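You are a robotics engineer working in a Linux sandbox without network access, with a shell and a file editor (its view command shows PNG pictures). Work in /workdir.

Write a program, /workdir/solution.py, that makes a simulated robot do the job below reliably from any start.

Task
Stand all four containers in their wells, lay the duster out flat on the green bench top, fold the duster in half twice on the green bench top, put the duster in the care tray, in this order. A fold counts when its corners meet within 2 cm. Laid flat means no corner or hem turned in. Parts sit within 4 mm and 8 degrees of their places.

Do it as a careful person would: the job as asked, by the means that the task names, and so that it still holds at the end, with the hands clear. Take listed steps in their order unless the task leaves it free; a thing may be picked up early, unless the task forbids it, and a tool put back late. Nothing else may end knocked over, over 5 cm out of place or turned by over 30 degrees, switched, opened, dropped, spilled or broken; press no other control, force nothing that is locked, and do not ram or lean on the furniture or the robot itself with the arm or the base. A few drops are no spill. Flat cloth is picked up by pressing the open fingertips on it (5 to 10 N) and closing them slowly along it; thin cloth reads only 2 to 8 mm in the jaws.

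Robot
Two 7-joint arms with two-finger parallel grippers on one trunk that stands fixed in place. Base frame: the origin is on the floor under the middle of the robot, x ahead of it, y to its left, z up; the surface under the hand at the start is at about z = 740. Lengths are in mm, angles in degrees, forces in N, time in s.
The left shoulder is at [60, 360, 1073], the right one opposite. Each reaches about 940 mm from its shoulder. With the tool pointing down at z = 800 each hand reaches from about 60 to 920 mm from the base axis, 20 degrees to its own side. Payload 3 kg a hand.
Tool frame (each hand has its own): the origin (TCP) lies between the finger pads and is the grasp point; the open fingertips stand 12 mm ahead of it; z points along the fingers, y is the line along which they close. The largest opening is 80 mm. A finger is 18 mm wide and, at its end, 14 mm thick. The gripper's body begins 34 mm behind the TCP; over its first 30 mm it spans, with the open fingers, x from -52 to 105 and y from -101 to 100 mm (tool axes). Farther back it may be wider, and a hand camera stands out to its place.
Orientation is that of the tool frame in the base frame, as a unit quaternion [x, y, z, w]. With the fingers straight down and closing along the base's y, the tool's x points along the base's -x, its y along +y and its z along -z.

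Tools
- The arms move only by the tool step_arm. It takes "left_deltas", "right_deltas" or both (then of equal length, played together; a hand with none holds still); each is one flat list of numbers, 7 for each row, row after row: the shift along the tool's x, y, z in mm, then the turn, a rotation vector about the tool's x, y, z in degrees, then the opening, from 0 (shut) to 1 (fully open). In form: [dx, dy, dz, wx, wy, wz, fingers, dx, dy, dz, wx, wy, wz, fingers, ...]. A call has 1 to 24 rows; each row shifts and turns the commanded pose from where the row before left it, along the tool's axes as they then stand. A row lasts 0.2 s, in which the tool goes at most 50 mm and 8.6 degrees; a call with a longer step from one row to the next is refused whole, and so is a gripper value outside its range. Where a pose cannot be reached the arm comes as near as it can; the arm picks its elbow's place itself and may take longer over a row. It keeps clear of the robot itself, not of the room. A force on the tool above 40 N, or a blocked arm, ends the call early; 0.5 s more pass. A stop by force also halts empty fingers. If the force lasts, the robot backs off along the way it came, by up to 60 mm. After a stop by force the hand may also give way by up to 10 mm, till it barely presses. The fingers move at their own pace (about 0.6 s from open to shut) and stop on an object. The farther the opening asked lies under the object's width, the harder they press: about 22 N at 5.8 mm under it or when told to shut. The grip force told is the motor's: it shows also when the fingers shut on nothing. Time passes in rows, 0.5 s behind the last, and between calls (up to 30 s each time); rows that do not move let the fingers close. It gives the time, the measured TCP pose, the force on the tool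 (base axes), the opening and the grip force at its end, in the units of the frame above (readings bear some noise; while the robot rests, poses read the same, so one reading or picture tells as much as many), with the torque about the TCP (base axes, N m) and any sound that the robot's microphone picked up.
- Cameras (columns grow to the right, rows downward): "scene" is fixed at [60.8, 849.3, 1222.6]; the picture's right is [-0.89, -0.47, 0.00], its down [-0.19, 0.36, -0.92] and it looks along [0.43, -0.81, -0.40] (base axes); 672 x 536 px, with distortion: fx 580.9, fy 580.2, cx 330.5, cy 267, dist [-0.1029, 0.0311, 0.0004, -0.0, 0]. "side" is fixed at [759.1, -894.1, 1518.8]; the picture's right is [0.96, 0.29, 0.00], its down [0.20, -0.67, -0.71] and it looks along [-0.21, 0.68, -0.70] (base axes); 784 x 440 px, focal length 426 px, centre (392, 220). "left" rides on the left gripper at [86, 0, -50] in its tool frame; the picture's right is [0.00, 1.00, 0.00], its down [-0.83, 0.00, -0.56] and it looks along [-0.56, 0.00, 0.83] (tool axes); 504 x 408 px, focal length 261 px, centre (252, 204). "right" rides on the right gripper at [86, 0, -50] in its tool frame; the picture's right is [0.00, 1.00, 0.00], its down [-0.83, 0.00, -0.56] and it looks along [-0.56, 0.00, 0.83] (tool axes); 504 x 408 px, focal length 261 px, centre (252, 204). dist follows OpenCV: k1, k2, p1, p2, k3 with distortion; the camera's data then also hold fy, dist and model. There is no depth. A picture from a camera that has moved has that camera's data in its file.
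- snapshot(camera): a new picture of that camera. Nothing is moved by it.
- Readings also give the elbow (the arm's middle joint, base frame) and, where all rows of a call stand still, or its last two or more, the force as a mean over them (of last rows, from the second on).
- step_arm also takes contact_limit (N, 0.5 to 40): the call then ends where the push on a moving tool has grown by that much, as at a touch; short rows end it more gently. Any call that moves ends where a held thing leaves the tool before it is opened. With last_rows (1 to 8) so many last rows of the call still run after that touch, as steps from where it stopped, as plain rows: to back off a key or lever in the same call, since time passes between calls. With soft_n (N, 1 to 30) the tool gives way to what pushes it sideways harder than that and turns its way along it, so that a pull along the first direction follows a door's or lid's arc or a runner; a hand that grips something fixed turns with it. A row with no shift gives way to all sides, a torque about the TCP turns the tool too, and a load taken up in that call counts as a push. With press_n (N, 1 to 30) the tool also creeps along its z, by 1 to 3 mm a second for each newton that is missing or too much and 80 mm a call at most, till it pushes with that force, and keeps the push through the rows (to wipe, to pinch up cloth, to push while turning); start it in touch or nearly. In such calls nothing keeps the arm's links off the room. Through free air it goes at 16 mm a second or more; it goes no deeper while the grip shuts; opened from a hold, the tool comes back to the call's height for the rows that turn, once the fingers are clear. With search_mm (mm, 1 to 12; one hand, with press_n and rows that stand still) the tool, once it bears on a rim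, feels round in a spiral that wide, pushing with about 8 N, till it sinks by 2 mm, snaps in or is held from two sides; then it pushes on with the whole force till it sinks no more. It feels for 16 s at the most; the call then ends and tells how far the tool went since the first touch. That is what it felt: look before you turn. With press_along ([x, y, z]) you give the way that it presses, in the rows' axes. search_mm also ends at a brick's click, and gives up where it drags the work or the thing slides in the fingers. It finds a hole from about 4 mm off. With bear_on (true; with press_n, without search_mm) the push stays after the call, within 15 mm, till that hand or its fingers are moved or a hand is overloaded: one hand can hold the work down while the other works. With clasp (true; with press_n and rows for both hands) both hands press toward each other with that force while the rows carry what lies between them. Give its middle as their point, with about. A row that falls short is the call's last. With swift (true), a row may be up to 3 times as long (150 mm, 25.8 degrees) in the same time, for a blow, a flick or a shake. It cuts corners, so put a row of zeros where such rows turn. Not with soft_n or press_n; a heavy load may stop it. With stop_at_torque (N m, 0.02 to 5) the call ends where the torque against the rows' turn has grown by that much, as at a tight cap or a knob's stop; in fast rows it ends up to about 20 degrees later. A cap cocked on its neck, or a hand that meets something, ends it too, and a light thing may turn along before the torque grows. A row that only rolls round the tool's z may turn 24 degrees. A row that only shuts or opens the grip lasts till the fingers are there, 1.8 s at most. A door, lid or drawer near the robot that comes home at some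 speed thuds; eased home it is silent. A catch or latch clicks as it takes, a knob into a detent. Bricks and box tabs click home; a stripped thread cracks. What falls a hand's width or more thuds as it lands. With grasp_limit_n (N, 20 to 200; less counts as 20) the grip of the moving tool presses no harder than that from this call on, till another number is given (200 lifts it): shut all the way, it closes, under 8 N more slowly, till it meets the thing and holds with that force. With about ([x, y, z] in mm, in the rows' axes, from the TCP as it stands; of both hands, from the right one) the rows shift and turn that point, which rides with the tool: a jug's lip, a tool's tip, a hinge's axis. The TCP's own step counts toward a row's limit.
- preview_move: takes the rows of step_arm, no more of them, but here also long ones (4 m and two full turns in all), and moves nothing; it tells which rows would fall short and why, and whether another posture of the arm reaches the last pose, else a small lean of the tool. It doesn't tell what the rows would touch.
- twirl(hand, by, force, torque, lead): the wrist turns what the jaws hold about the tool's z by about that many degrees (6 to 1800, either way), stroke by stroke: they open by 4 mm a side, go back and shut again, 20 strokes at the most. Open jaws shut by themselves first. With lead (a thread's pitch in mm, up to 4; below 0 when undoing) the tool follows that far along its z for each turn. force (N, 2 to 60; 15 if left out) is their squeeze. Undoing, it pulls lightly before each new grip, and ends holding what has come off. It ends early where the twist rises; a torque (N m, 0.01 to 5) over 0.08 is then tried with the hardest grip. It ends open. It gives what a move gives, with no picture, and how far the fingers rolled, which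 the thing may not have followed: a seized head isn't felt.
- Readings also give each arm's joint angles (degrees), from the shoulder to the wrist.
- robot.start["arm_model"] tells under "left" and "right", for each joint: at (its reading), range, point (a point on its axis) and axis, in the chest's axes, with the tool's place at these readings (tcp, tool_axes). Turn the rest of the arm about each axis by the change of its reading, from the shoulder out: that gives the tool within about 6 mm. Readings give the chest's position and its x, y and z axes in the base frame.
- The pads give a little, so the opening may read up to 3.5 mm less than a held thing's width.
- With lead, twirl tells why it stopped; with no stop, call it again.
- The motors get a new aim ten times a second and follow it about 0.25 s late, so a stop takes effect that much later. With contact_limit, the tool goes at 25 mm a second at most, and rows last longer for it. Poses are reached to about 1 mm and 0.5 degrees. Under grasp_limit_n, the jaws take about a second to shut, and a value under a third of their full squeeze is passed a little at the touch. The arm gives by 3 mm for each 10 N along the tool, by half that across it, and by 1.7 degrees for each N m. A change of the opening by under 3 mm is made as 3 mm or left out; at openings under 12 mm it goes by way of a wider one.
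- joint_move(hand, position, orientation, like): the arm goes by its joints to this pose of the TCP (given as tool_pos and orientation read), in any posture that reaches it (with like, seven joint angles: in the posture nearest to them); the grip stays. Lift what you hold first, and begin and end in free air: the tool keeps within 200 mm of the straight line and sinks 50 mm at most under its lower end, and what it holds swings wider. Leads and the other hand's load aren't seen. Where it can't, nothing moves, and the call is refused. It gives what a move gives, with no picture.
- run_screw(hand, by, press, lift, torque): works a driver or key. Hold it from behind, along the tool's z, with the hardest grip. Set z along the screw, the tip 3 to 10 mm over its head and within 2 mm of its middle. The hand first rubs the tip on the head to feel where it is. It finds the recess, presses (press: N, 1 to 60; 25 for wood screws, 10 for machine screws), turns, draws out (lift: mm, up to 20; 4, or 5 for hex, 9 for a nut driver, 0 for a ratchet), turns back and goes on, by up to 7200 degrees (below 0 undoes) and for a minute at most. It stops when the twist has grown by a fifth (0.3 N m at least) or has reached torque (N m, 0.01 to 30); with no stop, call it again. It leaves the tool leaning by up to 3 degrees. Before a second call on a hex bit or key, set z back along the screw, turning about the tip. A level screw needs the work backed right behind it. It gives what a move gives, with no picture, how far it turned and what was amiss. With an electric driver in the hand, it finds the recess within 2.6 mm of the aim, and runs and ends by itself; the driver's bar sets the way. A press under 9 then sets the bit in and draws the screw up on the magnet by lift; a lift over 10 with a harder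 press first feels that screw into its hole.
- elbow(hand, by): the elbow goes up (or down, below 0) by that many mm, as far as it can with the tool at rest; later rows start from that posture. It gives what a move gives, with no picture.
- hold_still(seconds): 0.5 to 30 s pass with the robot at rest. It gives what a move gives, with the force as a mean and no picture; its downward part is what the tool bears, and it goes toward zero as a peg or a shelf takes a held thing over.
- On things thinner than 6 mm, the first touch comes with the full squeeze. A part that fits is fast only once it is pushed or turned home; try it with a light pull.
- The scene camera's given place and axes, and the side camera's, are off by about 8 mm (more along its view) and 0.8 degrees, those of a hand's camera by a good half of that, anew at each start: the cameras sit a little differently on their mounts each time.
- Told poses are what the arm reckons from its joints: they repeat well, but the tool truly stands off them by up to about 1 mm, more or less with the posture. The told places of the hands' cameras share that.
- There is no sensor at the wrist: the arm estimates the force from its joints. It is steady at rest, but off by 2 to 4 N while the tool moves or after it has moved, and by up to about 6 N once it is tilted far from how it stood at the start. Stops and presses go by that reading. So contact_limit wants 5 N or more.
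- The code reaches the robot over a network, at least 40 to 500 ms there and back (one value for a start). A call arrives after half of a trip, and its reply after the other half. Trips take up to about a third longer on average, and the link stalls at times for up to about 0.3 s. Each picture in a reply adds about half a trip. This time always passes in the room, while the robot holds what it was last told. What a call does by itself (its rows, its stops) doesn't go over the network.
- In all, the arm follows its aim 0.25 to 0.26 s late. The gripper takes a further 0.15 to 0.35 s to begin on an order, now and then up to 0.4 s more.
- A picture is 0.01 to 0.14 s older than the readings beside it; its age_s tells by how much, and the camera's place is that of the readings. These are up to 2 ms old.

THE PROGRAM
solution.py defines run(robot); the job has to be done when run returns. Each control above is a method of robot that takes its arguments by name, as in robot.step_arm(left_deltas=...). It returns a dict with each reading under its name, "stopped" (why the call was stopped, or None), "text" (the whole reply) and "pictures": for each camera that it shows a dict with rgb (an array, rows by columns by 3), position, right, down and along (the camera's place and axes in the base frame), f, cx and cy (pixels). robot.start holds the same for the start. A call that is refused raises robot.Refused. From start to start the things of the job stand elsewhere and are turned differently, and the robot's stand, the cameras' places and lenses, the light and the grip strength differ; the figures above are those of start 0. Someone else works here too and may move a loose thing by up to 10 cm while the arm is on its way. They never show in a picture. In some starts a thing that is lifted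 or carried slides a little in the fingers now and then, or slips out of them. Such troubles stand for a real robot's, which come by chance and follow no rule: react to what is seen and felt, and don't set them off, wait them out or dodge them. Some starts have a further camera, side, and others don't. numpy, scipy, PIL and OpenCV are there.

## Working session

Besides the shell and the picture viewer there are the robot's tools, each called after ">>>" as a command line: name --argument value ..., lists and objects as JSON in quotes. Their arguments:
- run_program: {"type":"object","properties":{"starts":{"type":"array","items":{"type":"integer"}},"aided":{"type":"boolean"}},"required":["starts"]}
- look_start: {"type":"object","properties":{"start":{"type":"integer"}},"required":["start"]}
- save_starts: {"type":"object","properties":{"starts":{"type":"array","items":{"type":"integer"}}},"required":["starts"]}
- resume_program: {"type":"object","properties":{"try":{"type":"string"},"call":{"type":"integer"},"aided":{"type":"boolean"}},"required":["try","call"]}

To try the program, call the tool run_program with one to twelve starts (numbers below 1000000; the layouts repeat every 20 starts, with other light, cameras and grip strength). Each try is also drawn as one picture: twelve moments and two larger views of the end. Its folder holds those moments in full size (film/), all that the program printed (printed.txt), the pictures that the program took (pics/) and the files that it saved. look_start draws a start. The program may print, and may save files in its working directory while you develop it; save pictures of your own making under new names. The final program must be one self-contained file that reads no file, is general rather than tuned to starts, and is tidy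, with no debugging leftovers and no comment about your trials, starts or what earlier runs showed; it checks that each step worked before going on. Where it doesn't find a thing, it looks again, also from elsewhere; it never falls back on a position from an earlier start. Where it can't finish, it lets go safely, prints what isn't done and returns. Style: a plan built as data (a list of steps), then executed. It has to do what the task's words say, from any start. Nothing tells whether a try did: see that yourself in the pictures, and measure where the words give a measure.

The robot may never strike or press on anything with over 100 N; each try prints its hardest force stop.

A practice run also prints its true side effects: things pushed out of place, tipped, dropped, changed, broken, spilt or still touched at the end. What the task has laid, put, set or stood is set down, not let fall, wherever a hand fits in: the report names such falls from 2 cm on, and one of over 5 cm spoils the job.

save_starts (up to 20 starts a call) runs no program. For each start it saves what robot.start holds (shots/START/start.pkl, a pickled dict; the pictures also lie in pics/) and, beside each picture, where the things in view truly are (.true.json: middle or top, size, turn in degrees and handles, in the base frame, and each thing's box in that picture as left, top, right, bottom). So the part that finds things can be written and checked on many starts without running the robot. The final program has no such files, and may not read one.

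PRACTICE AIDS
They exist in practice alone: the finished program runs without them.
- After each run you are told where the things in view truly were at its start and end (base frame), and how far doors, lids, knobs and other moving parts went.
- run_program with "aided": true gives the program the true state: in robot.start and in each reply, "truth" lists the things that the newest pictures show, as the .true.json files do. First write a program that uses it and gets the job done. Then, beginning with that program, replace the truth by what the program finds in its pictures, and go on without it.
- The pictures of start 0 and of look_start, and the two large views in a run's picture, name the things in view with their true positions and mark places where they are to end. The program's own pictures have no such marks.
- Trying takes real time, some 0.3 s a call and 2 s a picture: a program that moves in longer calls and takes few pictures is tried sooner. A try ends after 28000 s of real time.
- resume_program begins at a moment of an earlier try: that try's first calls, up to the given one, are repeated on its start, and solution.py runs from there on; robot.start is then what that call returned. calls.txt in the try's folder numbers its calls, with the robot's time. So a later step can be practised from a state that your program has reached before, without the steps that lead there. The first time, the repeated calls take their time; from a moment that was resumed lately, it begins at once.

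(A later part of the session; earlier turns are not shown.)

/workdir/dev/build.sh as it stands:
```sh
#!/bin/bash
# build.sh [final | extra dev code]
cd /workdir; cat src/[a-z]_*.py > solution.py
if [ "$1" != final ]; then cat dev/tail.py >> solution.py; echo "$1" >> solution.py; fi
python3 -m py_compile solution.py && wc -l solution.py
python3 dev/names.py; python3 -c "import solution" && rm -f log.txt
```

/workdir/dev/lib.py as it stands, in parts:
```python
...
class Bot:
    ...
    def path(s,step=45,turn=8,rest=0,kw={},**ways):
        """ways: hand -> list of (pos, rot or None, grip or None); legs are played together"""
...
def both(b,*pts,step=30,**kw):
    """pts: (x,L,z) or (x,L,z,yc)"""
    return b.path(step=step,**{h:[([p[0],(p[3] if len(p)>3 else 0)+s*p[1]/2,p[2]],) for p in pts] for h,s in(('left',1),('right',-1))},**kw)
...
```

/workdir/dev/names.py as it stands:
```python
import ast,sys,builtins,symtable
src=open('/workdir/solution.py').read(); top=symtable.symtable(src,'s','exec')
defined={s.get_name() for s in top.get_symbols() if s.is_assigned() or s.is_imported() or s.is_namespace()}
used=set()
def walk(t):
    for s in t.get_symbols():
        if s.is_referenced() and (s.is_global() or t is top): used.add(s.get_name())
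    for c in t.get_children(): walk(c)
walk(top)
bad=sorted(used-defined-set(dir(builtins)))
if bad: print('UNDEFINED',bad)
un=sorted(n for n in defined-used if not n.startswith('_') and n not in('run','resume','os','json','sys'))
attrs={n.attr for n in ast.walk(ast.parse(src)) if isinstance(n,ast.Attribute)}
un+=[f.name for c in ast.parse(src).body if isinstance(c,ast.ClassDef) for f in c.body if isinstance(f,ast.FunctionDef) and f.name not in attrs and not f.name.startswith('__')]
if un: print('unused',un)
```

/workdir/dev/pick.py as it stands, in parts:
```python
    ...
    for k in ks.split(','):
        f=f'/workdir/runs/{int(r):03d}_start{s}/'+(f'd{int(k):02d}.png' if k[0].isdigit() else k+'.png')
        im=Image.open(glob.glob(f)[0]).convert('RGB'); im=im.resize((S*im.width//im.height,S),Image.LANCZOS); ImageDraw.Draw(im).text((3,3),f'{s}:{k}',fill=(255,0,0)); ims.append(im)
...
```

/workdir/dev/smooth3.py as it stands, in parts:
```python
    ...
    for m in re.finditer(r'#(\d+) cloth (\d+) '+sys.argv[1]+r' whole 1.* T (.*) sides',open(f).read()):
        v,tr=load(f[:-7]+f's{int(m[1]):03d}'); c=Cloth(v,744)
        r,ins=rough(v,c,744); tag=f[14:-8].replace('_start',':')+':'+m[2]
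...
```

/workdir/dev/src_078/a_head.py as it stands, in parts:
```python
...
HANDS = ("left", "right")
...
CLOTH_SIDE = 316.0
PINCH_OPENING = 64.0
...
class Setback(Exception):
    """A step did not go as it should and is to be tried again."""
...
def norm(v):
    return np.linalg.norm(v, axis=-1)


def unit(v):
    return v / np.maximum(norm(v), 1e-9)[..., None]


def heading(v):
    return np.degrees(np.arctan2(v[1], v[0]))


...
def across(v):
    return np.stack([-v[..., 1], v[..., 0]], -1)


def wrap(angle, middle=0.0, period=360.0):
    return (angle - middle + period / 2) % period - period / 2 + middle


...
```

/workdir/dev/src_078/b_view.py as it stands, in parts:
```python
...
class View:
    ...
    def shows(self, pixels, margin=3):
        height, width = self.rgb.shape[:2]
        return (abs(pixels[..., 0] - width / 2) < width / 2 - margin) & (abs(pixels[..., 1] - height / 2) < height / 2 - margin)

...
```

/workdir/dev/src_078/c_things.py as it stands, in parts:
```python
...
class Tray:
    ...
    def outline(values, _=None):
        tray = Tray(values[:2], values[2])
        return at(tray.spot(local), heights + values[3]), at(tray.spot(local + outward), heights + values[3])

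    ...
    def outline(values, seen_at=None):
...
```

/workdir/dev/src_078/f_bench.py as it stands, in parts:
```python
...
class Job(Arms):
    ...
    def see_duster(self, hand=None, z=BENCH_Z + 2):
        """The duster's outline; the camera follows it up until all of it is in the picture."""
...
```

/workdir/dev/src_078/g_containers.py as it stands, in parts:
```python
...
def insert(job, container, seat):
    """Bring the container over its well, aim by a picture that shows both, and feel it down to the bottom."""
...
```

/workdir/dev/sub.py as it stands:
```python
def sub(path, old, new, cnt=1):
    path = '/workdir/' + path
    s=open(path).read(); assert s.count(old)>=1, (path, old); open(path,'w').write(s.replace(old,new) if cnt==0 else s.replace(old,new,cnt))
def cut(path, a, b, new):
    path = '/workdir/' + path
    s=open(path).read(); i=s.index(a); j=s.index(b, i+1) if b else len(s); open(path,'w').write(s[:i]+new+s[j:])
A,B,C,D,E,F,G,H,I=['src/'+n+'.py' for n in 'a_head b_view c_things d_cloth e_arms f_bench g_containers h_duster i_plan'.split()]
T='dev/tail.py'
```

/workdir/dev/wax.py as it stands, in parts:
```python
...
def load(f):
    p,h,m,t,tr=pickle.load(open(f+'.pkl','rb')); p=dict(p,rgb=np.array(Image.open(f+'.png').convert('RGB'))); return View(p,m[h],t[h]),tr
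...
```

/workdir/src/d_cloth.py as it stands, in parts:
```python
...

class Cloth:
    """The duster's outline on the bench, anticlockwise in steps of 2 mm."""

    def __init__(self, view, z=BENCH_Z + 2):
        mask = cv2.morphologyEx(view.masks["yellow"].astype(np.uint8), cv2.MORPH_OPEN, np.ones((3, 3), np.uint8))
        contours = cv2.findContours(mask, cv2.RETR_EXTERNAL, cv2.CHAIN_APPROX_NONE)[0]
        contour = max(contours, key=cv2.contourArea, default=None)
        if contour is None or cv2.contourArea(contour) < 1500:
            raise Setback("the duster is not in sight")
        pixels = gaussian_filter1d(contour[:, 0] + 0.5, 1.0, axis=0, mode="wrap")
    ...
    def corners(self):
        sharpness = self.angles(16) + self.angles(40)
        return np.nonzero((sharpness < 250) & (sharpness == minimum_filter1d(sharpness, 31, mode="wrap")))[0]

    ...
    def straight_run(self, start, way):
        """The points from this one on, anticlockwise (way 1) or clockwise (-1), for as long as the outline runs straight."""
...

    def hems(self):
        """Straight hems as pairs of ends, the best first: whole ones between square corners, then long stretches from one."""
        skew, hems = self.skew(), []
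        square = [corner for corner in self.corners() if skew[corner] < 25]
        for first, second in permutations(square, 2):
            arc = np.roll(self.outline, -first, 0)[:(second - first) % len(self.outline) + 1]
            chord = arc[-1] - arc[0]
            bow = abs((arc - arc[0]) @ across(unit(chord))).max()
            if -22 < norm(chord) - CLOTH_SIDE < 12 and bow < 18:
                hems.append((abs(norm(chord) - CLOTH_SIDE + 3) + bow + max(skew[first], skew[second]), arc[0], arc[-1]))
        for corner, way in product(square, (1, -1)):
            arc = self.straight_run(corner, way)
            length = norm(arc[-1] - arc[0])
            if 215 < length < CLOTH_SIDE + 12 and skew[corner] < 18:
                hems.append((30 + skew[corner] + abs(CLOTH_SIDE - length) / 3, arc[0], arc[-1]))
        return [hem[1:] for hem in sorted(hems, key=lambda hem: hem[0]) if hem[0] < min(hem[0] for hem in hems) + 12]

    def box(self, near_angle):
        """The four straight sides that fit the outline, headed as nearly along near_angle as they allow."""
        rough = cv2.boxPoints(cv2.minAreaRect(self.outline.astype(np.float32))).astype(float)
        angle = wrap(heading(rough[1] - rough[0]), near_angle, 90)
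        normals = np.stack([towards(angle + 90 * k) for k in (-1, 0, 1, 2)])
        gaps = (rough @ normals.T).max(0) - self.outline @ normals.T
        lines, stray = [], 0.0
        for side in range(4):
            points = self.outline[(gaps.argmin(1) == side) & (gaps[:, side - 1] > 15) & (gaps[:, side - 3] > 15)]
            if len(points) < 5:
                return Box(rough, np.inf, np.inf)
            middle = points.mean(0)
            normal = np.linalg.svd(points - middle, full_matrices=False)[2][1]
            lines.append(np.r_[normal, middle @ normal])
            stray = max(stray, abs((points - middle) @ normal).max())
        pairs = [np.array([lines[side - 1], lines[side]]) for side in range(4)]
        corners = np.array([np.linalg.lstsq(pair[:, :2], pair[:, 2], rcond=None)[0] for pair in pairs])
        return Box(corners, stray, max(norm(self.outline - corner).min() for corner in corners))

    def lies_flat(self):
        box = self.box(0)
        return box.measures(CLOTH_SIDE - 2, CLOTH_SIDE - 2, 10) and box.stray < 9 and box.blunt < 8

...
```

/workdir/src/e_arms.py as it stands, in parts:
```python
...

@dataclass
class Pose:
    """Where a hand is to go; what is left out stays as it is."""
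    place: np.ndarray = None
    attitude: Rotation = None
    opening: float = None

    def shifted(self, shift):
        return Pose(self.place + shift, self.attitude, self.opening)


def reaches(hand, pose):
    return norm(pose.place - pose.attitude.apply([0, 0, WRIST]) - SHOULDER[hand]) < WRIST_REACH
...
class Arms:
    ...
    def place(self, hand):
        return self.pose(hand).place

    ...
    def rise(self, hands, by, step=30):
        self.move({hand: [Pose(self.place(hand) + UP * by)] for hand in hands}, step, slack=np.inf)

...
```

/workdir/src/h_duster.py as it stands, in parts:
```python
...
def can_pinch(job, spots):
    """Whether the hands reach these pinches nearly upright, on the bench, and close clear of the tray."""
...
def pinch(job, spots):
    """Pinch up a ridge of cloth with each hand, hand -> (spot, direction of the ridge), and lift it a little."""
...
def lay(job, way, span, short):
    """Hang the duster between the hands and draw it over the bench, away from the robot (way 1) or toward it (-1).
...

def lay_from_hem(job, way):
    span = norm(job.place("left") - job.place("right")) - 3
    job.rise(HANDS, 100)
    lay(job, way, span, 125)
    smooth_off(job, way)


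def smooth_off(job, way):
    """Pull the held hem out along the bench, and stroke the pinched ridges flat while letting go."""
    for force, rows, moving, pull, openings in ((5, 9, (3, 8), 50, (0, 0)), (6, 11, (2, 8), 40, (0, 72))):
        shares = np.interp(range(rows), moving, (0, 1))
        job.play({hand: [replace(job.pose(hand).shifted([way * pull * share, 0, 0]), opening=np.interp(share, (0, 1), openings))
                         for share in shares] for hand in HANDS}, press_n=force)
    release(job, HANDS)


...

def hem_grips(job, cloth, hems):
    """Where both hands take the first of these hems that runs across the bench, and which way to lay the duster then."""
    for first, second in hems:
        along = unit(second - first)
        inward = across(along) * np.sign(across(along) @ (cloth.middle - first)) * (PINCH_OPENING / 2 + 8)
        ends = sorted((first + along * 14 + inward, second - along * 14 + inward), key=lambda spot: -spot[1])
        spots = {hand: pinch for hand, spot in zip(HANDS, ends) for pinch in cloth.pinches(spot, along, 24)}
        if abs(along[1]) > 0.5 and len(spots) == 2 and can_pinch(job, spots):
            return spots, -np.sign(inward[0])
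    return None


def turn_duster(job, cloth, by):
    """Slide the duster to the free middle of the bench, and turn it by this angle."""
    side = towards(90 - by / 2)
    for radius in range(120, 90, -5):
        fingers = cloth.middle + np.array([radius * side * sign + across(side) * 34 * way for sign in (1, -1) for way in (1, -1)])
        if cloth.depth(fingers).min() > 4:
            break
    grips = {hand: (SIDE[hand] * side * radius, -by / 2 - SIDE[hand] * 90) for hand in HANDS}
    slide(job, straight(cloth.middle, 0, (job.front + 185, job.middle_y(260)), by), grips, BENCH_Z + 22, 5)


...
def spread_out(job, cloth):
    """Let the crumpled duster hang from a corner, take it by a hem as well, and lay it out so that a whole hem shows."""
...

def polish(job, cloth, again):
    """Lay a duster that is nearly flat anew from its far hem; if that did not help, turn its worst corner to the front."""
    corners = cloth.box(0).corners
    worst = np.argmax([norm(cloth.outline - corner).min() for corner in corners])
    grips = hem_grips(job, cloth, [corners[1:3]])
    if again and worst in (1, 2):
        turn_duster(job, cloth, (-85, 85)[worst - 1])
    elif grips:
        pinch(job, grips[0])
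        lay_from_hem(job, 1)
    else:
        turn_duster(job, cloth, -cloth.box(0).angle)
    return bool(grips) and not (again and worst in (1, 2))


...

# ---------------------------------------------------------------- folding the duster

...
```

View /workdir/dev/v.png

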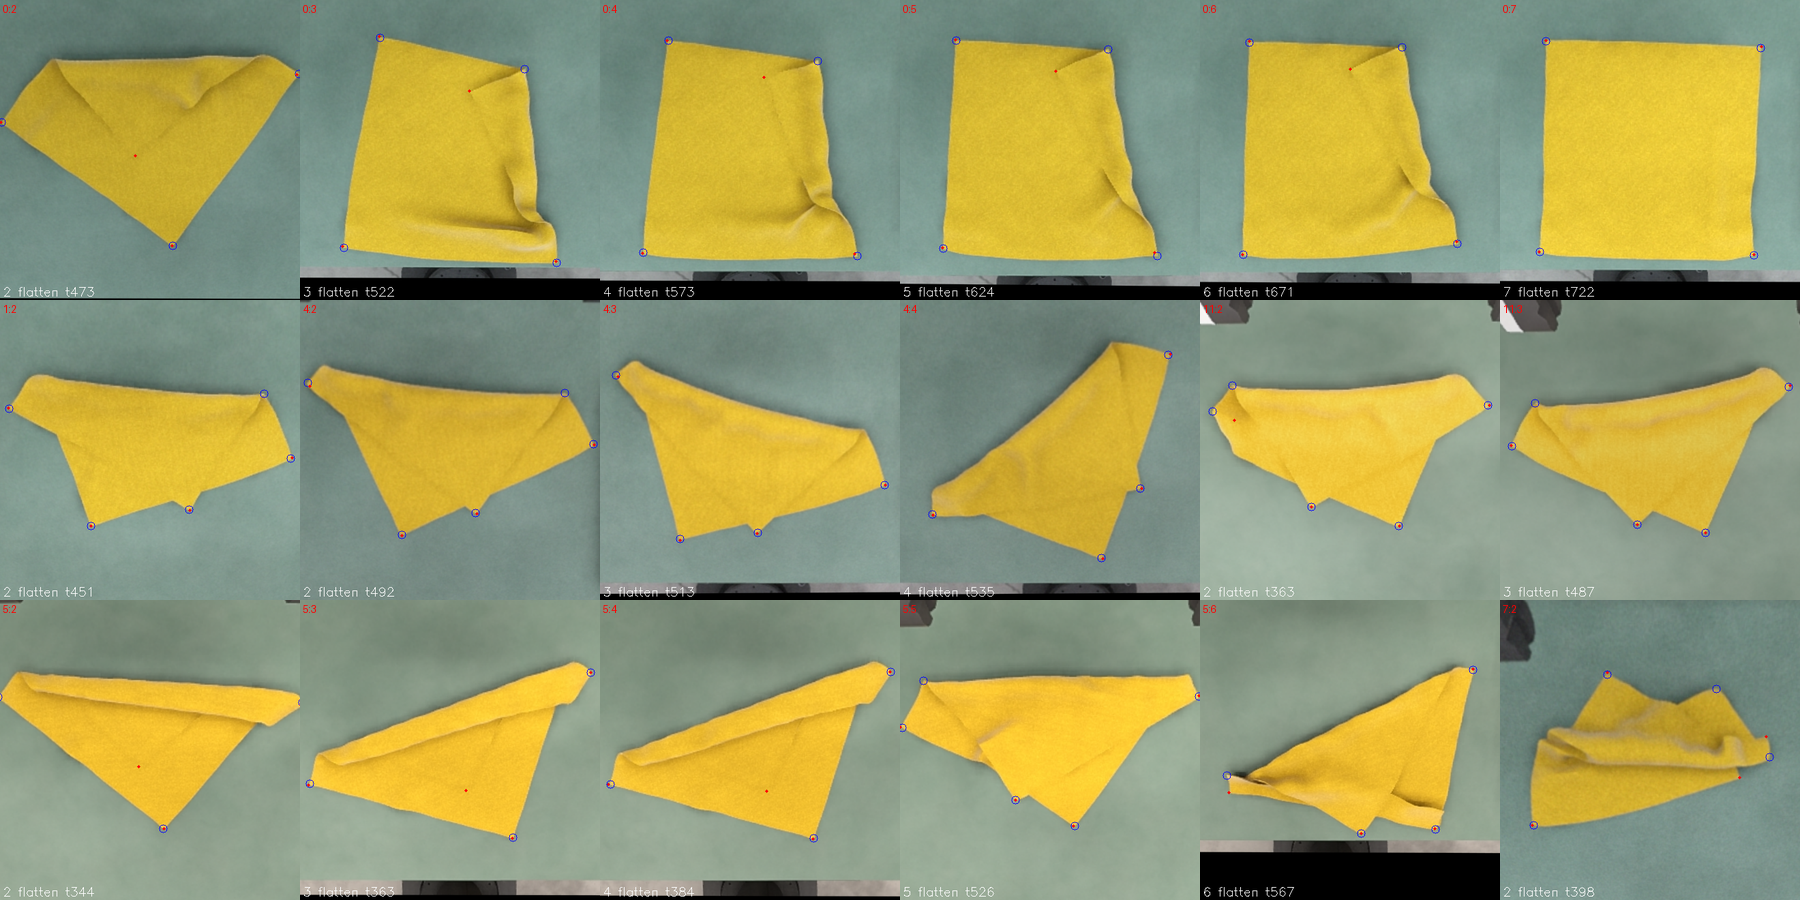

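```bash
cd /workdir; cat > /tmp/e3.py <<'E'
import sys; sys.path.insert(0,'/workdir/dev')
from sub import *
sub(D,'''class Cloth:
''','''@dataclass
class Hem:
    outward: np.ndarray
    pinches: dict           # hand -> (spot, direction of the ridge), near its two ends

    @property
    def runs_across(self):
        return abs(self.outward[0]) > 0.5


class Cloth:
''')
cut(D,'    def hems(self):','    def box(','''    def hem(self, first, second):
        """The hem between these ends, if there is cloth for the fingers near both."""
        along = unit(second - first)
        outward = across(along) * np.sign(across(along) @ (first - self.middle))
        wishes = np.array([first + along * 14, second - along * 14]) - outward * (PINCH_OPENING / 2 + 8)
        pinches = {hand: pinch for hand, wish in zip(HANDS, wishes[np.argsort(-wishes[:, 1])]) for pinch in self.pinches(wish, along, 30)}
        return Hem(outward, pinches) if len(pinches) == 2 else None

    def hems(self):
        """Straight hems, the best first: whole ones between square corners, then long stretches from one.

        A corner may poke out across a whole hem.
        """
        skew, found = self.skew(), []
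        square = [corner for corner in self.corners() if skew[corner] < 25]
        for first, second in permutations(square, 2):
            arc = np.roll(self.outline, -first, 0)[:(second - first) % len(self.outline) + 1]
            chord = arc[-1] - arc[0]
            bow = (arc - arc[0]) @ across(unit(chord))
            if -22 < norm(chord) - CLOTH_SIDE < 12 and bow.max() < 18 and bow.min() > (-45 if np.median(abs(bow)) < 6 else -18):
                flaw = abs(norm(chord) - CLOTH_SIDE + 3) + min(abs(bow).max(), 18) + max(skew[first], skew[second])
                found.append((flaw, self.hem(arc[0], arc[-1])))
        for corner, way in product(square, (1, -1)):
            arc = self.straight_run(corner, way)
            length = norm(arc[-1] - arc[0])
            if 215 < length < CLOTH_SIDE + 12 and skew[corner] < 18:
                found.append((30 + skew[corner] + abs(CLOTH_SIDE - length) / 3, self.hem(arc[0], arc[-1])))
        found = sorted((item for item in found if item[1]), key=lambda item: item[0])
        return [hem for flaw, hem in found if flaw < found[0][0] + 12]

''')
cut(H,'def lay_from_hem(job, way):','def smooth_off(','''def lay_from_hem(job, hem):
    way = np.sign(hem.outward[0])
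    pinch(job, hem.pinches)
    span = norm(job.place("left") - job.place("right")) - 3
    job.rise(HANDS, 100)
    lay(job, way, span, 125)
    smooth_off(job, way)


''')
cut(H,'def hem_grips(job, cloth, hems):','def turn_duster(','')
cut(H,'def polish(job, cloth, again):','# ---------------------------------------------------------------- folding','''def polish(job, cloth, in_vain):
    """Lay a duster that is nearly flat anew from its far hem; if that was in vain, turn its worst corner to the front.

    Tells whether it was laid anew.
    """
    box = cloth.box(0)
    worst, hem = np.argmax([norm(cloth.outline - corner).min() for corner in box.corners]), cloth.hem(*box.corners[1:3])
    if in_vain and worst in (1, 2):
        turn_duster(job, cloth, (-85, 85)[worst - 1])
    elif hem and can_pinch(job, hem.pinches):
        lay_from_hem(job, hem)
        return True
    else:
        turn_duster(job, cloth, -box.angle)
    return False


def use_hem(job, cloth, hems, in_vain):
    """Lay the duster out from a hem that runs across the bench; if there is none or that was in vain, turn another across.

    Tells whether it was laid anew.
    """
    handy = [hem for hem in hems if hem.runs_across and can_pinch(job, hem.pinches)]
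    lengthwise = [hem for hem in hems if not hem.runs_across]
    if handy and not (in_vain and lengthwise):
        lay_from_hem(job, handy[0])
        return True
    askew = heading((lengthwise or hems)[0].outward)
    askew = askew if abs(askew) < 105 else wrap(askew, 0, 180)
    turn_duster(job, cloth, -np.sign(askew) * np.clip(abs(askew) - 15, 0, 85))
    return False


def flatten(job):
    """Lay the duster out from a hem until it is a full square; spread it out first wherever no hem shows."""
    best, idle, laid = 0, 0, False
    for _ in range(15):
        cloth = job.see_duster()
        if cloth.lies_flat():
            return
        share, hems = cloth.area / CLOTH_SIDE ** 2, cloth.hems()
        best, idle = max(best, share), 0 if share > best + 0.05 else idle + 1
        if share > 0.9 and idle < 9:
            laid = polish(job, cloth, laid and idle)
        elif hems and share > 0.5 and idle <= (4 if share > 0.7 else 1):
            laid = use_hem(job, cloth, hems, laid and idle)
        else:
            spread_out(job, cloth)
            best, laid = 0, False
    raise Setback("the duster will not lie flat")


''')
E
python3 /tmp/e3.py; dev/build.sh "LIMIT=2400; MAXSB=7"; cat > dev/hems.py <<'E'
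import sys; sys.path.insert(0,'/workdir/dev')
from wax import *
ims=[]
for a in sys.argv[1:]:
    r,s,ks=a.split(':'); f=f'/workdir/runs/{int(r):03d}_start{s}/'
    for k in ks.split(','):
        m=re.search(r'#(\d+) cloth %s '%k,open(f+'log.txt').read()); v,tr=load(f+f's{int(m[1]):03d}'); c=Cloth(v)
        im=np.array(Image.open(f+f'd{int(k):02d}.png')); cc=(c.outline.min(0)+c.outline.max(0))/2
        px=lambda q:(int(round(cc[1]+220-q[1])),int(round(cc[0]+220-q[0])))
        for i,h in enumerate(c.hems()):
            for spot,ridge in h.pinches.values(): cv2.line(im,px(spot+across(ridge)*34),px(spot-across(ridge)*34),(255,0,0) if i==0 else (0,0,255),3)
        cv2.putText(im,f'{s}:{k}',(5,20),0,.7,(255,0,0),2); ims.append(cv2.resize(im,(290,290),interpolation=cv2.INTER_AREA))
ims+=[ims[0]*0]*(-len(ims)%6)
Image.fromarray(np.vstack([np.hstack(ims[i:i+6]) for i in range(0,len(ims),6)])).save('/workdir/dev/v.png')
E
python3 dev/hems.py 78:0:2,3 78:1:2 78:4:2,3,4 78:11:2,3 78:5:2,3,5,6
```

```text
1920 solution.py
```

View /workdir/dev/v.png

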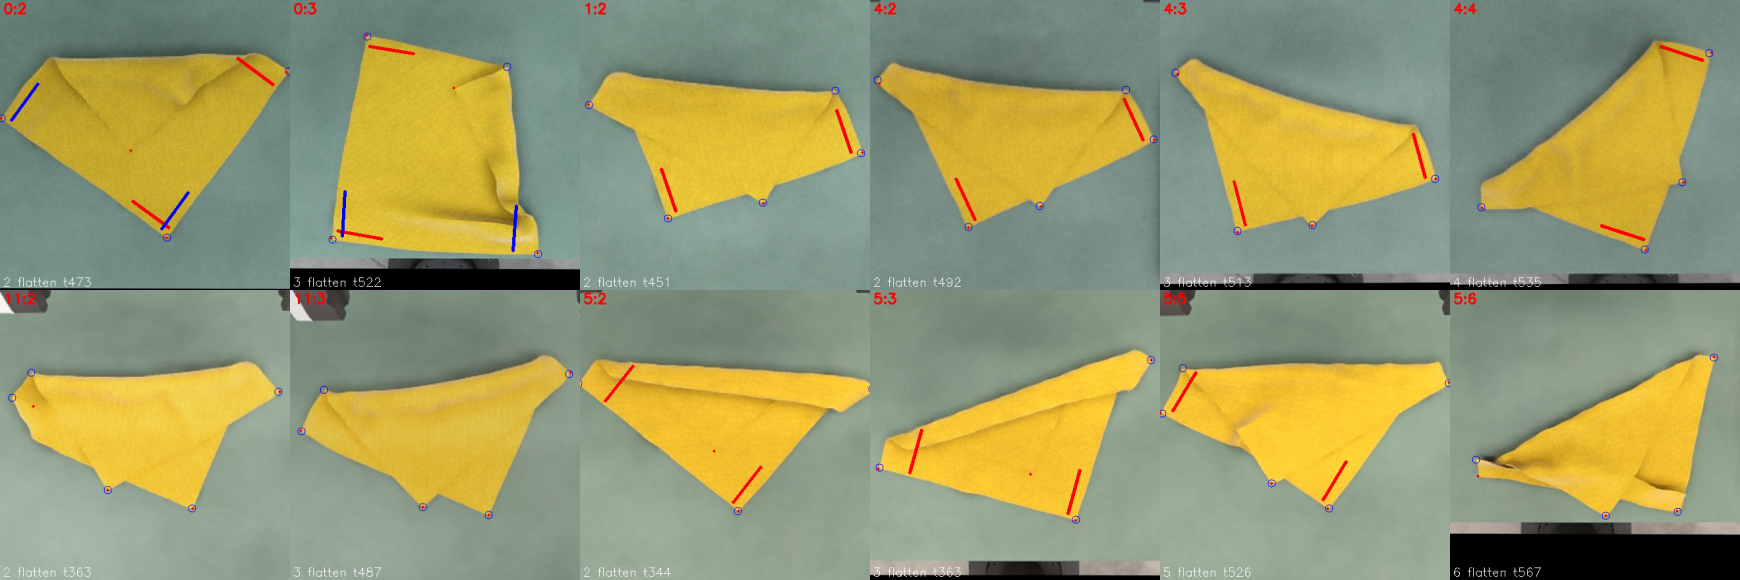

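>>> run_program --starts '[22,23,24,25,28,31,33,35,36,37,38,39]' --aided true

```text
start 22: the program ran to its end; ended at 633 s after 335 calls; force stops 0; side effects: none; picture: runs/080_start22/film.png
truly, at the start (base frame, mm): light oil bottle middle [724.0, 92.0, 790.0], turned 89.0 degrees; metal polish pot middle [738.0, 249.0, 766.0], turned 177.0 degrees; grease tub middle [628.0, 368.0, 770.0], turned -148.0 degrees; wax stick middle [849.0, 319.0, 771.0], turned 95.0 degrees; duster middle [623.0, -22.0, 762.0], its own corners [[635.0, -32.0, 741.0], [619.0, 79.0, 759.0], [557.0, -14.0, 764.0], [560.0, -130.0, 741.0]], 25% lying open; green bench top top [710.0, -85.0, 740.0], turned 90.0 degrees; care tray top [604.0, -400.0, 748.0], turned 90.0 degrees; care tray middle [635.0, -400.0, 754.0], turned -90.0 degrees; light switch rocker middle [983.0, 200.0, 1193.0], turned to 7.0 degrees (shut -7.0, open 7.0)
truly, at the end (base frame, mm): light oil bottle middle [750.0, -314.0, 798.0], turned 179.0 degrees; metal polish pot middle [752.0, -375.0, 774.0], turned -143.0 degrees; grease tub middle [752.0, -439.0, 778.0], turned -73.0 degrees; wax stick middle [751.0, -491.0, 779.0], turned 169.0 degrees; duster middle [601.0, -402.0, 752.0], its own corners [[542.0, -475.0, 749.0], [532.0, -479.0, 754.0], [527.0, -478.0, 752.0], [533.0, -479.0, 751.0]], 27% lying open; green bench top top [710.0, -85.0, 740.0], turned 90.0 degrees; care tray top [604.0, -400.0, 748.0], turned 90.0 degrees; care tray middle [635.0, -400.0, 754.0], turned -90.0 degrees
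truly, parts that move: light switch rocker turns from -7 (shut) to 7 (open) degrees: 7 at the start, 7 to 7 on the way, 7 at the end; door lever turns from 0 (shut) to 40 (open) degrees: -0 at the start, -0 to -0 on the way, -0 at the end
last done: check the wells and take the hands; setbacks 1; end 633s real 733s cpu 23

start 23: the program ran to its end; ended at 332 s after 165 calls; force stops 0; side effects: none; picture: runs/080_start23/film.png
truly, at the start (base frame, mm): light oil bottle middle [431.0, 213.0, 790.0], turned 125.0 degrees; metal polish pot middle [564.0, 245.0, 766.0], turned 54.0 degrees; grease tub middle [511.0, 173.0, 770.0], turned 51.0 degrees; wax stick middle [492.0, 292.0, 771.0], turned 92.0 degrees; duster middle [537.0, -42.0, 763.0], its own corners [[534.0, -47.0, 741.0], [531.0, 65.0, 741.0], [566.0, -42.0, 794.0], [541.0, -186.0, 741.0]], 20% lying open; green bench top top [610.0, -35.0, 740.0], turned 90.0 degrees; care tray top [504.0, -350.0, 748.0], turned 90.0 degrees; care tray middle [535.0, -350.0, 754.0], turned -90.0 degrees
truly, at the end (base frame, mm): light oil bottle middle [431.0, 213.0, 790.0], turned 125.0 degrees; metal polish pot middle [564.0, 245.0, 766.0], turned 54.0 degrees; grease tub middle [511.0, 173.0, 770.0], turned 51.0 degrees; wax stick middle [580.0, -17.0, 754.0], turned 113.0 degrees; duster middle [532.0, -42.0, 759.0], its own corners [[533.0, -47.0, 741.0], [526.0, 74.0, 741.0], [558.0, -41.0, 783.0], [541.0, -186.0, 741.0]], 21% lying open; green bench top top [610.0, -35.0, 740.0], turned 90.0 degrees; care tray top [504.0, -350.0, 748.0], turned 90.0 degrees; care tray middle [535.0, -350.0, 754.0], turned -90.0 degrees
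truly, parts that move: door lever turns from 0 (shut) to 40 (open) degrees: -0 at the start, -0 to -0 on the way, -0 at the end
TIME
last done: survey the bench; setbacks 7; end 332s real 295s cpu 17

start 24: the program ran to its end; ended at 1721 s after 844 calls; force stops 0; side effects: none; picture: runs/080_start24/film.png
truly, at the start (base frame, mm): light oil bottle middle [764.0, 28.0, 790.0], turned -125.0 degrees; metal polish pot middle [679.0, 310.0, 766.0], turned -30.0 degrees; grease tub middle [585.0, 169.0, 770.0], turned 25.0 degrees; wax stick middle [575.0, 346.0, 771.0], turned -132.0 degrees; duster middle [690.0, -43.0, 760.0], its own corners [[676.0, -68.0, 741.0], [673.0, 65.0, 742.0], [662.0, -49.0, 817.0], [657.0, -174.0, 741.0]], 23% lying open; green bench top top [660.0, -35.0, 740.0], turned 90.0 degrees; care tray top [554.0, -350.0, 748.0], turned 90.0 degrees; care tray middle [585.0, -350.0, 754.0], turned -90.0 degrees
truly, at the end (base frame, mm): light oil bottle middle [700.0, -265.0, 798.0], turned -138.0 degrees; metal polish pot middle [702.0, -326.0, 774.0], turned 18.0 degrees; grease tub middle [701.0, -389.0, 778.0], turned 86.0 degrees; wax stick middle [701.0, -439.0, 779.0], turned -72.0 degrees; duster middle [548.0, -356.0, 752.0], its own corners [[479.0, -433.0, 749.0], [472.0, -431.0, 757.0], [481.0, -431.0, 762.0], [485.0, -430.0, 749.0]], 27% lying open; green bench top top [660.0, -35.0, 740.0], turned 90.0 degrees; care tray top [554.0, -350.0, 748.0], turned 90.0 degrees; care tray middle [585.0, -350.0, 754.0], turned -90.0 degrees
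truly, parts that move: light switch rocker turns from -7 (shut) to 7 (open) degrees: 7 at the start, 7 to 7 on the way, 7 at the end; door lever turns from 0 (shut) to 40 (open) degrees: -0 at the start, -0 to -0 on the way, -0 at the end
last done: check the wells and take the hands; setbacks 6; end 1720s real 2092s cpu 59

start 25: the program ran to its end; ended at 588 s after 304 calls; force stops 0; side effects: none; picture: runs/080_start25/film.png
truly, at the start (base frame, mm): light oil bottle middle [650.0, 103.0, 790.0], turned 170.0 degrees; metal polish pot middle [525.0, 107.0, 766.0], turned 38.0 degrees; grease tub middle [454.0, 193.0, 770.0], turned -146.0 degrees; wax stick middle [626.0, 253.0, 771.0], turned 136.0 degrees; duster middle [581.0, -127.0, 760.0], its own corners [[589.0, -156.0, 741.0], [545.0, -22.0, 756.0], [478.0, -142.0, 755.0], [600.0, -272.0, 741.0]], 29% lying open; green bench top top [610.0, -85.0, 740.0], turned 90.0 degrees; care tray top [504.0, -400.0, 748.0], turned 90.0 degrees; care tray middle [535.0, -400.0, 754.0], turned -90.0 degrees; light switch rocker middle [883.0, 200.0, 1193.0], turned to 7.0 degrees (shut -7.0, open 7.0)
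truly, at the end (base frame, mm): light oil bottle middle [650.0, -314.0, 798.0], turned -134.0 degrees; metal polish pot middle [651.0, -376.0, 774.0], turned 83.0 degrees; grease tub middle [650.0, -439.0, 778.0], turned -86.0 degrees; wax stick middle [652.0, -489.0, 779.0], turned -164.0 degrees; duster middle [501.0, -401.0, 752.0], its own corners [[424.0, -475.0, 752.0], [431.0, -474.0, 759.0], [435.0, -477.0, 749.0], [434.0, -478.0, 752.0]], 26% lying open; green bench top top [610.0, -85.0, 740.0], turned 90.0 degrees; care tray top [504.0, -400.0, 748.0], turned 90.0 degrees; care tray middle [535.0, -400.0, 754.0], turned -90.0 degrees
truly, parts that move: light switch rocker turns from -7 (shut) to 7 (open) degrees: 7 at the start, 7 to 7 on the way, 7 at the end; door lever turns from 0 (shut) to 40 (open) degrees: -0 at the start, -0 to -0 on the way, -0 at the end
last done: check the wells and take the hands; setbacks 1; end 588s real 796s cpu 21

start 28: the program ran to its end; ended at 699 s after 338 calls; force stops 0; side effects: none; picture: runs/080_start28/film.png
truly, at the start (base frame, mm): light oil bottle middle [502.0, 114.0, 790.0], turned -48.0 degrees; metal polish pot middle [508.0, 230.0, 766.0], turned 151.0 degrees; grease tub middle [682.0, 308.0, 770.0], turned -42.0 degrees; wax stick middle [721.0, 165.0, 771.0], turned -157.0 degrees; duster middle [681.0, -52.0, 761.0], its own corners [[685.0, -46.0, 741.0], [701.0, 64.0, 762.0], [615.0, -30.0, 765.0], [614.0, -166.0, 741.0]], 25% lying open; green bench top top [710.0, -35.0, 740.0], turned 90.0 degrees; care tray top [604.0, -350.0, 748.0], turned 90.0 degrees; light switch rocker middle [983.0, 250.0, 1193.0], turned to 7.0 degrees (shut -7.0, open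 7.0); care tray middle [635.0, -350.0, 754.0], turned -90.0 degrees
truly, at the end (base frame, mm): light oil bottle middle [751.0, -264.0, 798.0], turned 11.0 degrees; metal polish pot middle [752.0, -326.0, 774.0], turned -60.0 degrees; grease tub middle [752.0, -388.0, 778.0], turned -29.0 degrees; wax stick middle [751.0, -441.0, 779.0], turned -51.0 degrees; duster middle [602.0, -348.0, 752.0], its own corners [[533.0, -421.0, 749.0], [530.0, -418.0, 755.0], [523.0, -418.0, 753.0], [532.0, -422.0, 751.0]], 27% lying open; green bench top top [710.0, -35.0, 740.0], turned 90.0 degrees; care tray top [604.0, -350.0, 748.0], turned 90.0 degrees; care tray middle [635.0, -350.0, 754.0], turned -90.0 degrees
truly, parts that move: light switch rocker turns from -7 (shut) to 7 (open) degrees: 7 at the start, 7 to 7 on the way, 7 at the end; door lever turns from 0 (shut) to 40 (open) degrees: -0 at the start, -0 to -0 on the way, -0 at the end
last done: check the wells and take the hands; setbacks 1; end 699s real 786s cpu 24

start 31: the program ran to its end; ended at 752 s after 350 calls; force stops 6, the hardest at 40 N; side effects: none; picture: runs/080_start31/film.png
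truly, at the start (base frame, mm): light oil bottle middle [458.0, 221.0, 790.0], turned 30.0 degrees; metal polish pot middle [669.0, 98.0, 766.0], turned 154.0 degrees; grease tub middle [362.0, 103.0, 770.0], turned 163.0 degrees; wax stick middle [516.0, 335.0, 771.0], turned 111.0 degrees; duster middle [474.0, -82.0, 761.0], its own corners [[478.0, -98.0, 741.0], [426.0, 14.0, 745.0], [416.0, -124.0, 751.0], [545.0, -225.0, 741.0]], 27% lying open; green bench top top [510.0, -85.0, 740.0], turned 90.0 degrees; care tray top [404.0, -400.0, 748.0], turned 90.0 degrees; light switch rocker middle [784.0, 200.0, 1193.0], turned to 7.0 degrees (shut -7.0, open 7.0); care tray middle [435.0, -400.0, 754.0], turned -90.0 degrees
truly, at the end (base frame, mm): light oil bottle middle [551.0, -314.0, 798.0], turned 90.0 degrees; metal polish pot middle [550.0, -376.0, 774.0], turned -116.0 degrees; grease tub middle [551.0, -439.0, 778.0], turned -137.0 degrees; wax stick middle [551.0, -491.0, 779.0], turned -145.0 degrees; duster middle [389.0, -396.0, 752.0], its own corners [[327.0, -476.0, 754.0], [330.0, -478.0, 749.0], [327.0, -481.0, 751.0], [321.0, -479.0, 751.0]], 27% lying open; green bench top top [510.0, -85.0, 740.0], turned 90.0 degrees; care tray top [404.0, -400.0, 748.0], turned 90.0 degrees; care tray middle [435.0, -400.0, 754.0], turned -90.0 degrees; door lever middle [822.0, 561.0, 1021.0], turned to -0.0 degrees (shut 0.0, open 40.0)
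truly, parts that move: light switch rocker turns from -7 (shut) to 7 (open) degrees: 7 at the start, 7 to 7 on the way, 7 at the end; door lever turns from 0 (shut) to 40 (open) degrees: -0 at the start, -0 to -0 on the way, -0 at the end
last done: check the wells and take the hands; setbacks 3; end 752s real 952s cpu 22

start 33: the program ran to its end; ended at 719 s after 317 calls; force stops 0; side effects: none; picture: runs/080_start33/film.png
truly, at the start (base frame, mm): light oil bottle middle [584.0, 92.0, 790.0], turned 173.0 degrees; metal polish pot middle [498.0, 136.0, 766.0], turned 32.0 degrees; grease tub middle [369.0, 260.0, 770.0], turned -91.0 degrees; wax stick middle [636.0, 242.0, 771.0], turned 171.0 degrees; duster middle [538.0, -154.0, 761.0], its own corners [[529.0, -158.0, 741.0], [509.0, -77.0, 741.0], [490.0, -167.0, 811.0], [546.0, -288.0, 741.0]], 23% lying open; green bench top top [560.0, -135.0, 740.0], turned 90.0 degrees; care tray top [454.0, -450.0, 748.0], turned 90.0 degrees; light switch rocker middle [833.0, 150.0, 1193.0], turned to 7.0 degrees (shut -7.0, open 7.0); care tray middle [485.0, -450.0, 754.0], turned -90.0 degrees
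truly, at the end (base frame, mm): light oil bottle middle [600.0, -363.0, 798.0], turned -128.0 degrees; metal polish pot middle [600.0, -425.0, 774.0], turned 121.0 degrees; grease tub middle [601.0, -488.0, 778.0], turned -31.0 degrees; wax stick middle [601.0, -539.0, 779.0], turned -129.0 degrees; duster middle [447.0, -447.0, 752.0], its own corners [[375.0, -521.0, 749.0], [377.0, -522.0, 751.0], [374.0, -521.0, 752.0], [382.0, -521.0, 755.0]], 26% lying open; green bench top top [560.0, -135.0, 740.0], turned 90.0 degrees; care tray top [454.0, -450.0, 748.0], turned 90.0 degrees; care tray middle [485.0, -450.0, 754.0], turned -90.0 degrees
truly, parts that move: light switch rocker turns from -7 (shut) to 7 (open) degrees: 7 at the start, 7 to 7 on the way, 7 at the end; door lever turns from 0 (shut) to 40 (open) degrees: -0 at the start, -0 to -0 on the way, -0 at the end
last done: check the wells and take the hands; setbacks 0; end 719s real 795s cpu 23

start 35: the program ran to its end; ended at 911 s after 396 calls; force stops 0; side effects: none; picture: runs/080_start35/film.png
truly, at the start (base frame, mm): light oil bottle middle [528.0, 144.0, 790.0], turned 178.0 degrees; metal polish pot middle [598.0, 282.0, 766.0], turned 82.0 degrees; grease tub middle [357.0, 235.0, 770.0], turned 40.0 degrees; wax stick middle [567.0, 208.0, 771.0], turned 13.0 degrees; duster middle [566.0, -62.0, 760.0], its own corners [[561.0, -51.0, 741.0], [587.0, 54.0, 761.0], [498.0, -9.0, 801.0], [509.0, -170.0, 741.0]], 26% lying open; green bench top top [560.0, -35.0, 740.0], turned 90.0 degrees; care tray top [454.0, -350.0, 748.0], turned 90.0 degrees; light switch rocker middle [834.0, 250.0, 1193.0], turned to 7.0 degrees (shut -7.0, open 7.0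); care tray middle [485.0, -350.0, 754.0], turned -90.0 degrees; door lever middle [872.0, 611.0, 1021.0], turned to -0.0 degrees (shut 0.0, open 40.0)
truly, at the end (base frame, mm): light oil bottle middle [599.0, -265.0, 798.0], turned -122.0 degrees; metal polish pot middle [599.0, -326.0, 774.0], turned 141.0 degrees; grease tub middle [599.0, -389.0, 778.0], turned 102.0 degrees; wax stick middle [600.0, -439.0, 779.0], turned 164.0 degrees; duster middle [444.0, -358.0, 752.0], its own corners [[372.0, -433.0, 751.0], [378.0, -432.0, 749.0], [378.0, -434.0, 754.0], [371.0, -435.0, 752.0]], 27% lying open; green bench top top [560.0, -35.0, 740.0], turned 90.0 degrees; care tray top [453.0, -350.0, 748.0], turned 90.0 degrees; care tray middle [484.0, -350.0, 754.0], turned -90.0 degrees
truly, parts that move: light switch rocker turns from -7 (shut) to 7 (open) degrees: 7 at the start, 7 to 7 on the way, 7 at the end; door lever turns from 0 (shut) to 40 (open) degrees: -0 at the start, -0 to -0 on the way, -0 at the end
last done: check the wells and take the hands; setbacks 2; end 911s real 1000s cpu 29

start 36: the program ran to its end; ended at 582 s after 291 calls; force stops 0; side effects: none; picture: runs/080_start36/film.png
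truly, at the start (base frame, mm): light oil bottle middle [463.0, 204.0, 790.0], turned -113.0 degrees; metal polish pot middle [534.0, 255.0, 766.0], turned -135.0 degrees; grease tub middle [734.0, 345.0, 770.0], turned 132.0 degrees; wax stick middle [644.0, 131.0, 771.0], turned 141.0 degrees; duster middle [663.0, -36.0, 759.0], its own corners [[655.0, -32.0, 741.0], [654.0, 77.0, 755.0], [632.0, 33.0, 789.0], [617.0, -145.0, 741.0]], 26% lying open; green bench top top [610.0, -85.0, 740.0], turned 90.0 degrees; care tray top [504.0, -400.0, 748.0], turned 90.0 degrees; light switch rocker middle [884.0, 200.0, 1193.0], turned to 7.0 degrees (shut -7.0, open 7.0); care tray middle [535.0, -400.0, 754.0], turned -90.0 degrees; door lever middle [922.0, 561.0, 1021.0], turned to -0.0 degrees (shut 0.0, open 40.0)
truly, at the end (base frame, mm): light oil bottle middle [650.0, -315.0, 798.0], turned -53.0 degrees; metal polish pot middle [651.0, -376.0, 774.0], turned 135.0 degrees; grease tub middle [652.0, -439.0, 778.0], turned 176.0 degrees; wax stick middle [652.0, -491.0, 779.0], turned -158.0 degrees; duster middle [502.0, -404.0, 753.0], its own corners [[443.0, -481.0, 749.0], [433.0, -482.0, 753.0], [427.0, -483.0, 750.0], [443.0, -484.0, 751.0]], 26% lying open; green bench top top [610.0, -85.0, 740.0], turned 90.0 degrees; care tray top [504.0, -400.0, 748.0], turned 90.0 degrees; care tray middle [535.0, -400.0, 754.0], turned -90.0 degrees
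truly, parts that move: light switch rocker turns from -7 (shut) to 7 (open) degrees: 7 at the start, 7 to 7 on the way, 7 at the end; door lever turns from 0 (shut) to 40 (open) degrees: -0 at the start, -0 to -0 on the way, -0 at the end
last done: check the wells and take the hands; setbacks 0; end 582s real 731s cpu 19

start 37: the program ran to its end; ended at 626 s after 303 calls; force stops 1, the hardest at 40 N; side effects: none; picture: runs/080_start37/film.png
truly, at the start (base frame, mm): light oil bottle middle [515.0, 233.0, 790.0], turned 124.0 degrees; metal polish pot middle [588.0, 290.0, 766.0], turned 101.0 degrees; grease tub middle [404.0, 296.0, 770.0], turned -20.0 degrees; wax stick middle [469.0, 162.0, 771.0], turned -133.0 degrees; duster middle [512.0, -14.0, 760.0], its own corners [[510.0, -19.0, 741.0], [503.0, 103.0, 755.0], [469.0, 46.0, 804.0], [472.0, -126.0, 741.0]], 24% lying open; green bench top top [560.0, -35.0, 740.0], turned 90.0 degrees; care tray top [454.0, -350.0, 748.0], turned 90.0 degrees; light switch rocker middle [834.0, 250.0, 1193.0], turned to 7.0 degrees (shut -7.0, open 7.0); care tray middle [485.0, -350.0, 754.0], turned -90.0 degrees
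truly, at the end (base frame, mm): light oil bottle middle [601.0, -265.0, 798.0], turned -177.0 degrees; metal polish pot middle [602.0, -326.0, 774.0], turned -133.0 degrees; grease tub middle [601.0, -389.0, 778.0], turned 54.0 degrees; wax stick middle [602.0, -440.0, 779.0], turned -88.0 degrees; duster middle [444.0, -353.0, 752.0], its own corners [[371.0, -427.0, 751.0], [376.0, -429.0, 751.0], [378.0, -428.0, 749.0], [375.0, -429.0, 755.0]], 27% lying open; green bench top top [560.0, -35.0, 740.0], turned 90.0 degrees; care tray top [454.0, -350.0, 748.0], turned 90.0 degrees; care tray middle [485.0, -350.0, 754.0], turned -90.0 degrees
truly, parts that move: light switch rocker turns from -7 (shut) to 7 (open) degrees: 7 at the start, 7 to 7 on the way, 7 at the end; door lever turns from 0 (shut) to 40 (open) degrees: -0 at the start, -0 to -0 on the way, -0 at the end
last done: check the wells and take the hands; setbacks 3; end 625s real 761s cpu 23

start 38: the program ran to its end; ended at 1448 s after 646 calls; force stops 0; side effects: none; picture: runs/080_start38/film.png
truly, at the start (base frame, mm): light oil bottle middle [756.0, 77.0, 790.0], turned -45.0 degrees; metal polish pot middle [642.0, 225.0, 766.0], turned -124.0 degrees; grease tub middle [446.0, 138.0, 770.0], turned -174.0 degrees; wax stick middle [588.0, -13.0, 771.0], turned 153.0 degrees; duster middle [587.0, -112.0, 762.0], its own corners [[590.0, -110.0, 741.0], [526.0, -20.0, 760.0], [516.0, -166.0, 760.0], [624.0, -250.0, 741.0]], 27% lying open; green bench top top [560.0, -185.0, 740.0], turned 90.0 degrees; care tray top [454.0, -500.0, 748.0], turned 90.0 degrees; care tray middle [485.0, -500.0, 754.0], turned -90.0 degrees; light switch rocker middle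 [834.0, 100.0, 1193.0], turned to 7.0 degrees (shut -7.0, open 7.0)
truly, at the end (base frame, mm): light oil bottle middle [601.0, -415.0, 798.0], turned 45.0 degrees; metal polish pot middle [601.0, -477.0, 774.0], turned -49.0 degrees; grease tub middle [601.0, -539.0, 778.0], turned -114.0 degrees; wax stick middle [601.0, -589.0, 779.0], turned -146.0 degrees; duster middle [448.0, -497.0, 753.0], its own corners [[380.0, -572.0, 749.0], [383.0, -574.0, 750.0], [376.0, -571.0, 752.0], [382.0, -571.0, 754.0]], 26% lying open; green bench top top [560.0, -185.0, 740.0], turned 90.0 degrees; care tray top [454.0, -500.0, 748.0], turned 90.0 degrees; care tray middle [485.0, -500.0, 754.0], turned -90.0 degrees
truly, parts that move: light switch rocker turns from -7 (shut) to 7 (open) degrees: 7 at the start, 7 to 7 on the way, 7 at the end; door lever turns from 0 (shut) to 40 (open) degrees: -0 at the start, -0 to -0 on the way, -0 at the end
last done: check the wells and take the hands; setbacks 2; end 1448s real 1808s cpu 47

start 39: the program ran to its end; ended at 896 s after 438 calls; force stops 0; side effects: none; picture: runs/080_start39/film.png
truly, at the start (base frame, mm): light oil bottle middle [709.0, -13.0, 790.0], turned 64.0 degrees; metal polish pot middle [676.0, 98.0, 766.0], turned -57.0 degrees; grease tub middle [769.0, 57.0, 770.0], turned -94.0 degrees; wax stick middle [807.0, 155.0, 771.0], turned 132.0 degrees; duster middle [646.0, -227.0, 762.0], its own corners [[643.0, -242.0, 741.0], [623.0, -125.0, 743.0], [610.0, -255.0, 793.0], [647.0, -365.0, 741.0]], 24% lying open; green bench top top [660.0, -185.0, 740.0], turned 90.0 degrees; care tray top [554.0, -500.0, 748.0], turned 90.0 degrees; light switch rocker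 middle [933.0, 100.0, 1193.0], turned to 7.0 degrees (shut -7.0, open 7.0); care tray middle [585.0, -500.0, 754.0], turned -90.0 degrees
truly, at the end (base frame, mm): light oil bottle middle [701.0, -414.0, 798.0], turned 123.0 degrees; metal polish pot middle [701.0, -476.0, 774.0], turned 77.0 degrees; grease tub middle [701.0, -539.0, 778.0], turned 41.0 degrees; wax stick middle [701.0, -590.0, 779.0], turned 162.0 degrees; duster middle [547.0, -501.0, 752.0], its own corners [[479.0, -575.0, 754.0], [476.0, -574.0, 749.0], [476.0, -576.0, 751.0], [474.0, -577.0, 752.0]], 27% lying open; green bench top top [660.0, -185.0, 740.0], turned 90.0 degrees; care tray top [554.0, -500.0, 748.0], turned 90.0 degrees; care tray middle [585.0, -500.0, 754.0], turned -90.0 degrees
truly, parts that move: light switch rocker turns from -7 (shut) to 7 (open) degrees: 7 at the start, 7 to 7 on the way, 7 at the end; door lever turns from 0 (shut) to 40 (open) degrees: -0 at the start, -0 to -0 on the way, -0 at the end
last done: check the wells and take the hands; setbacks 1; end 896s real 1148s cpu 34
```

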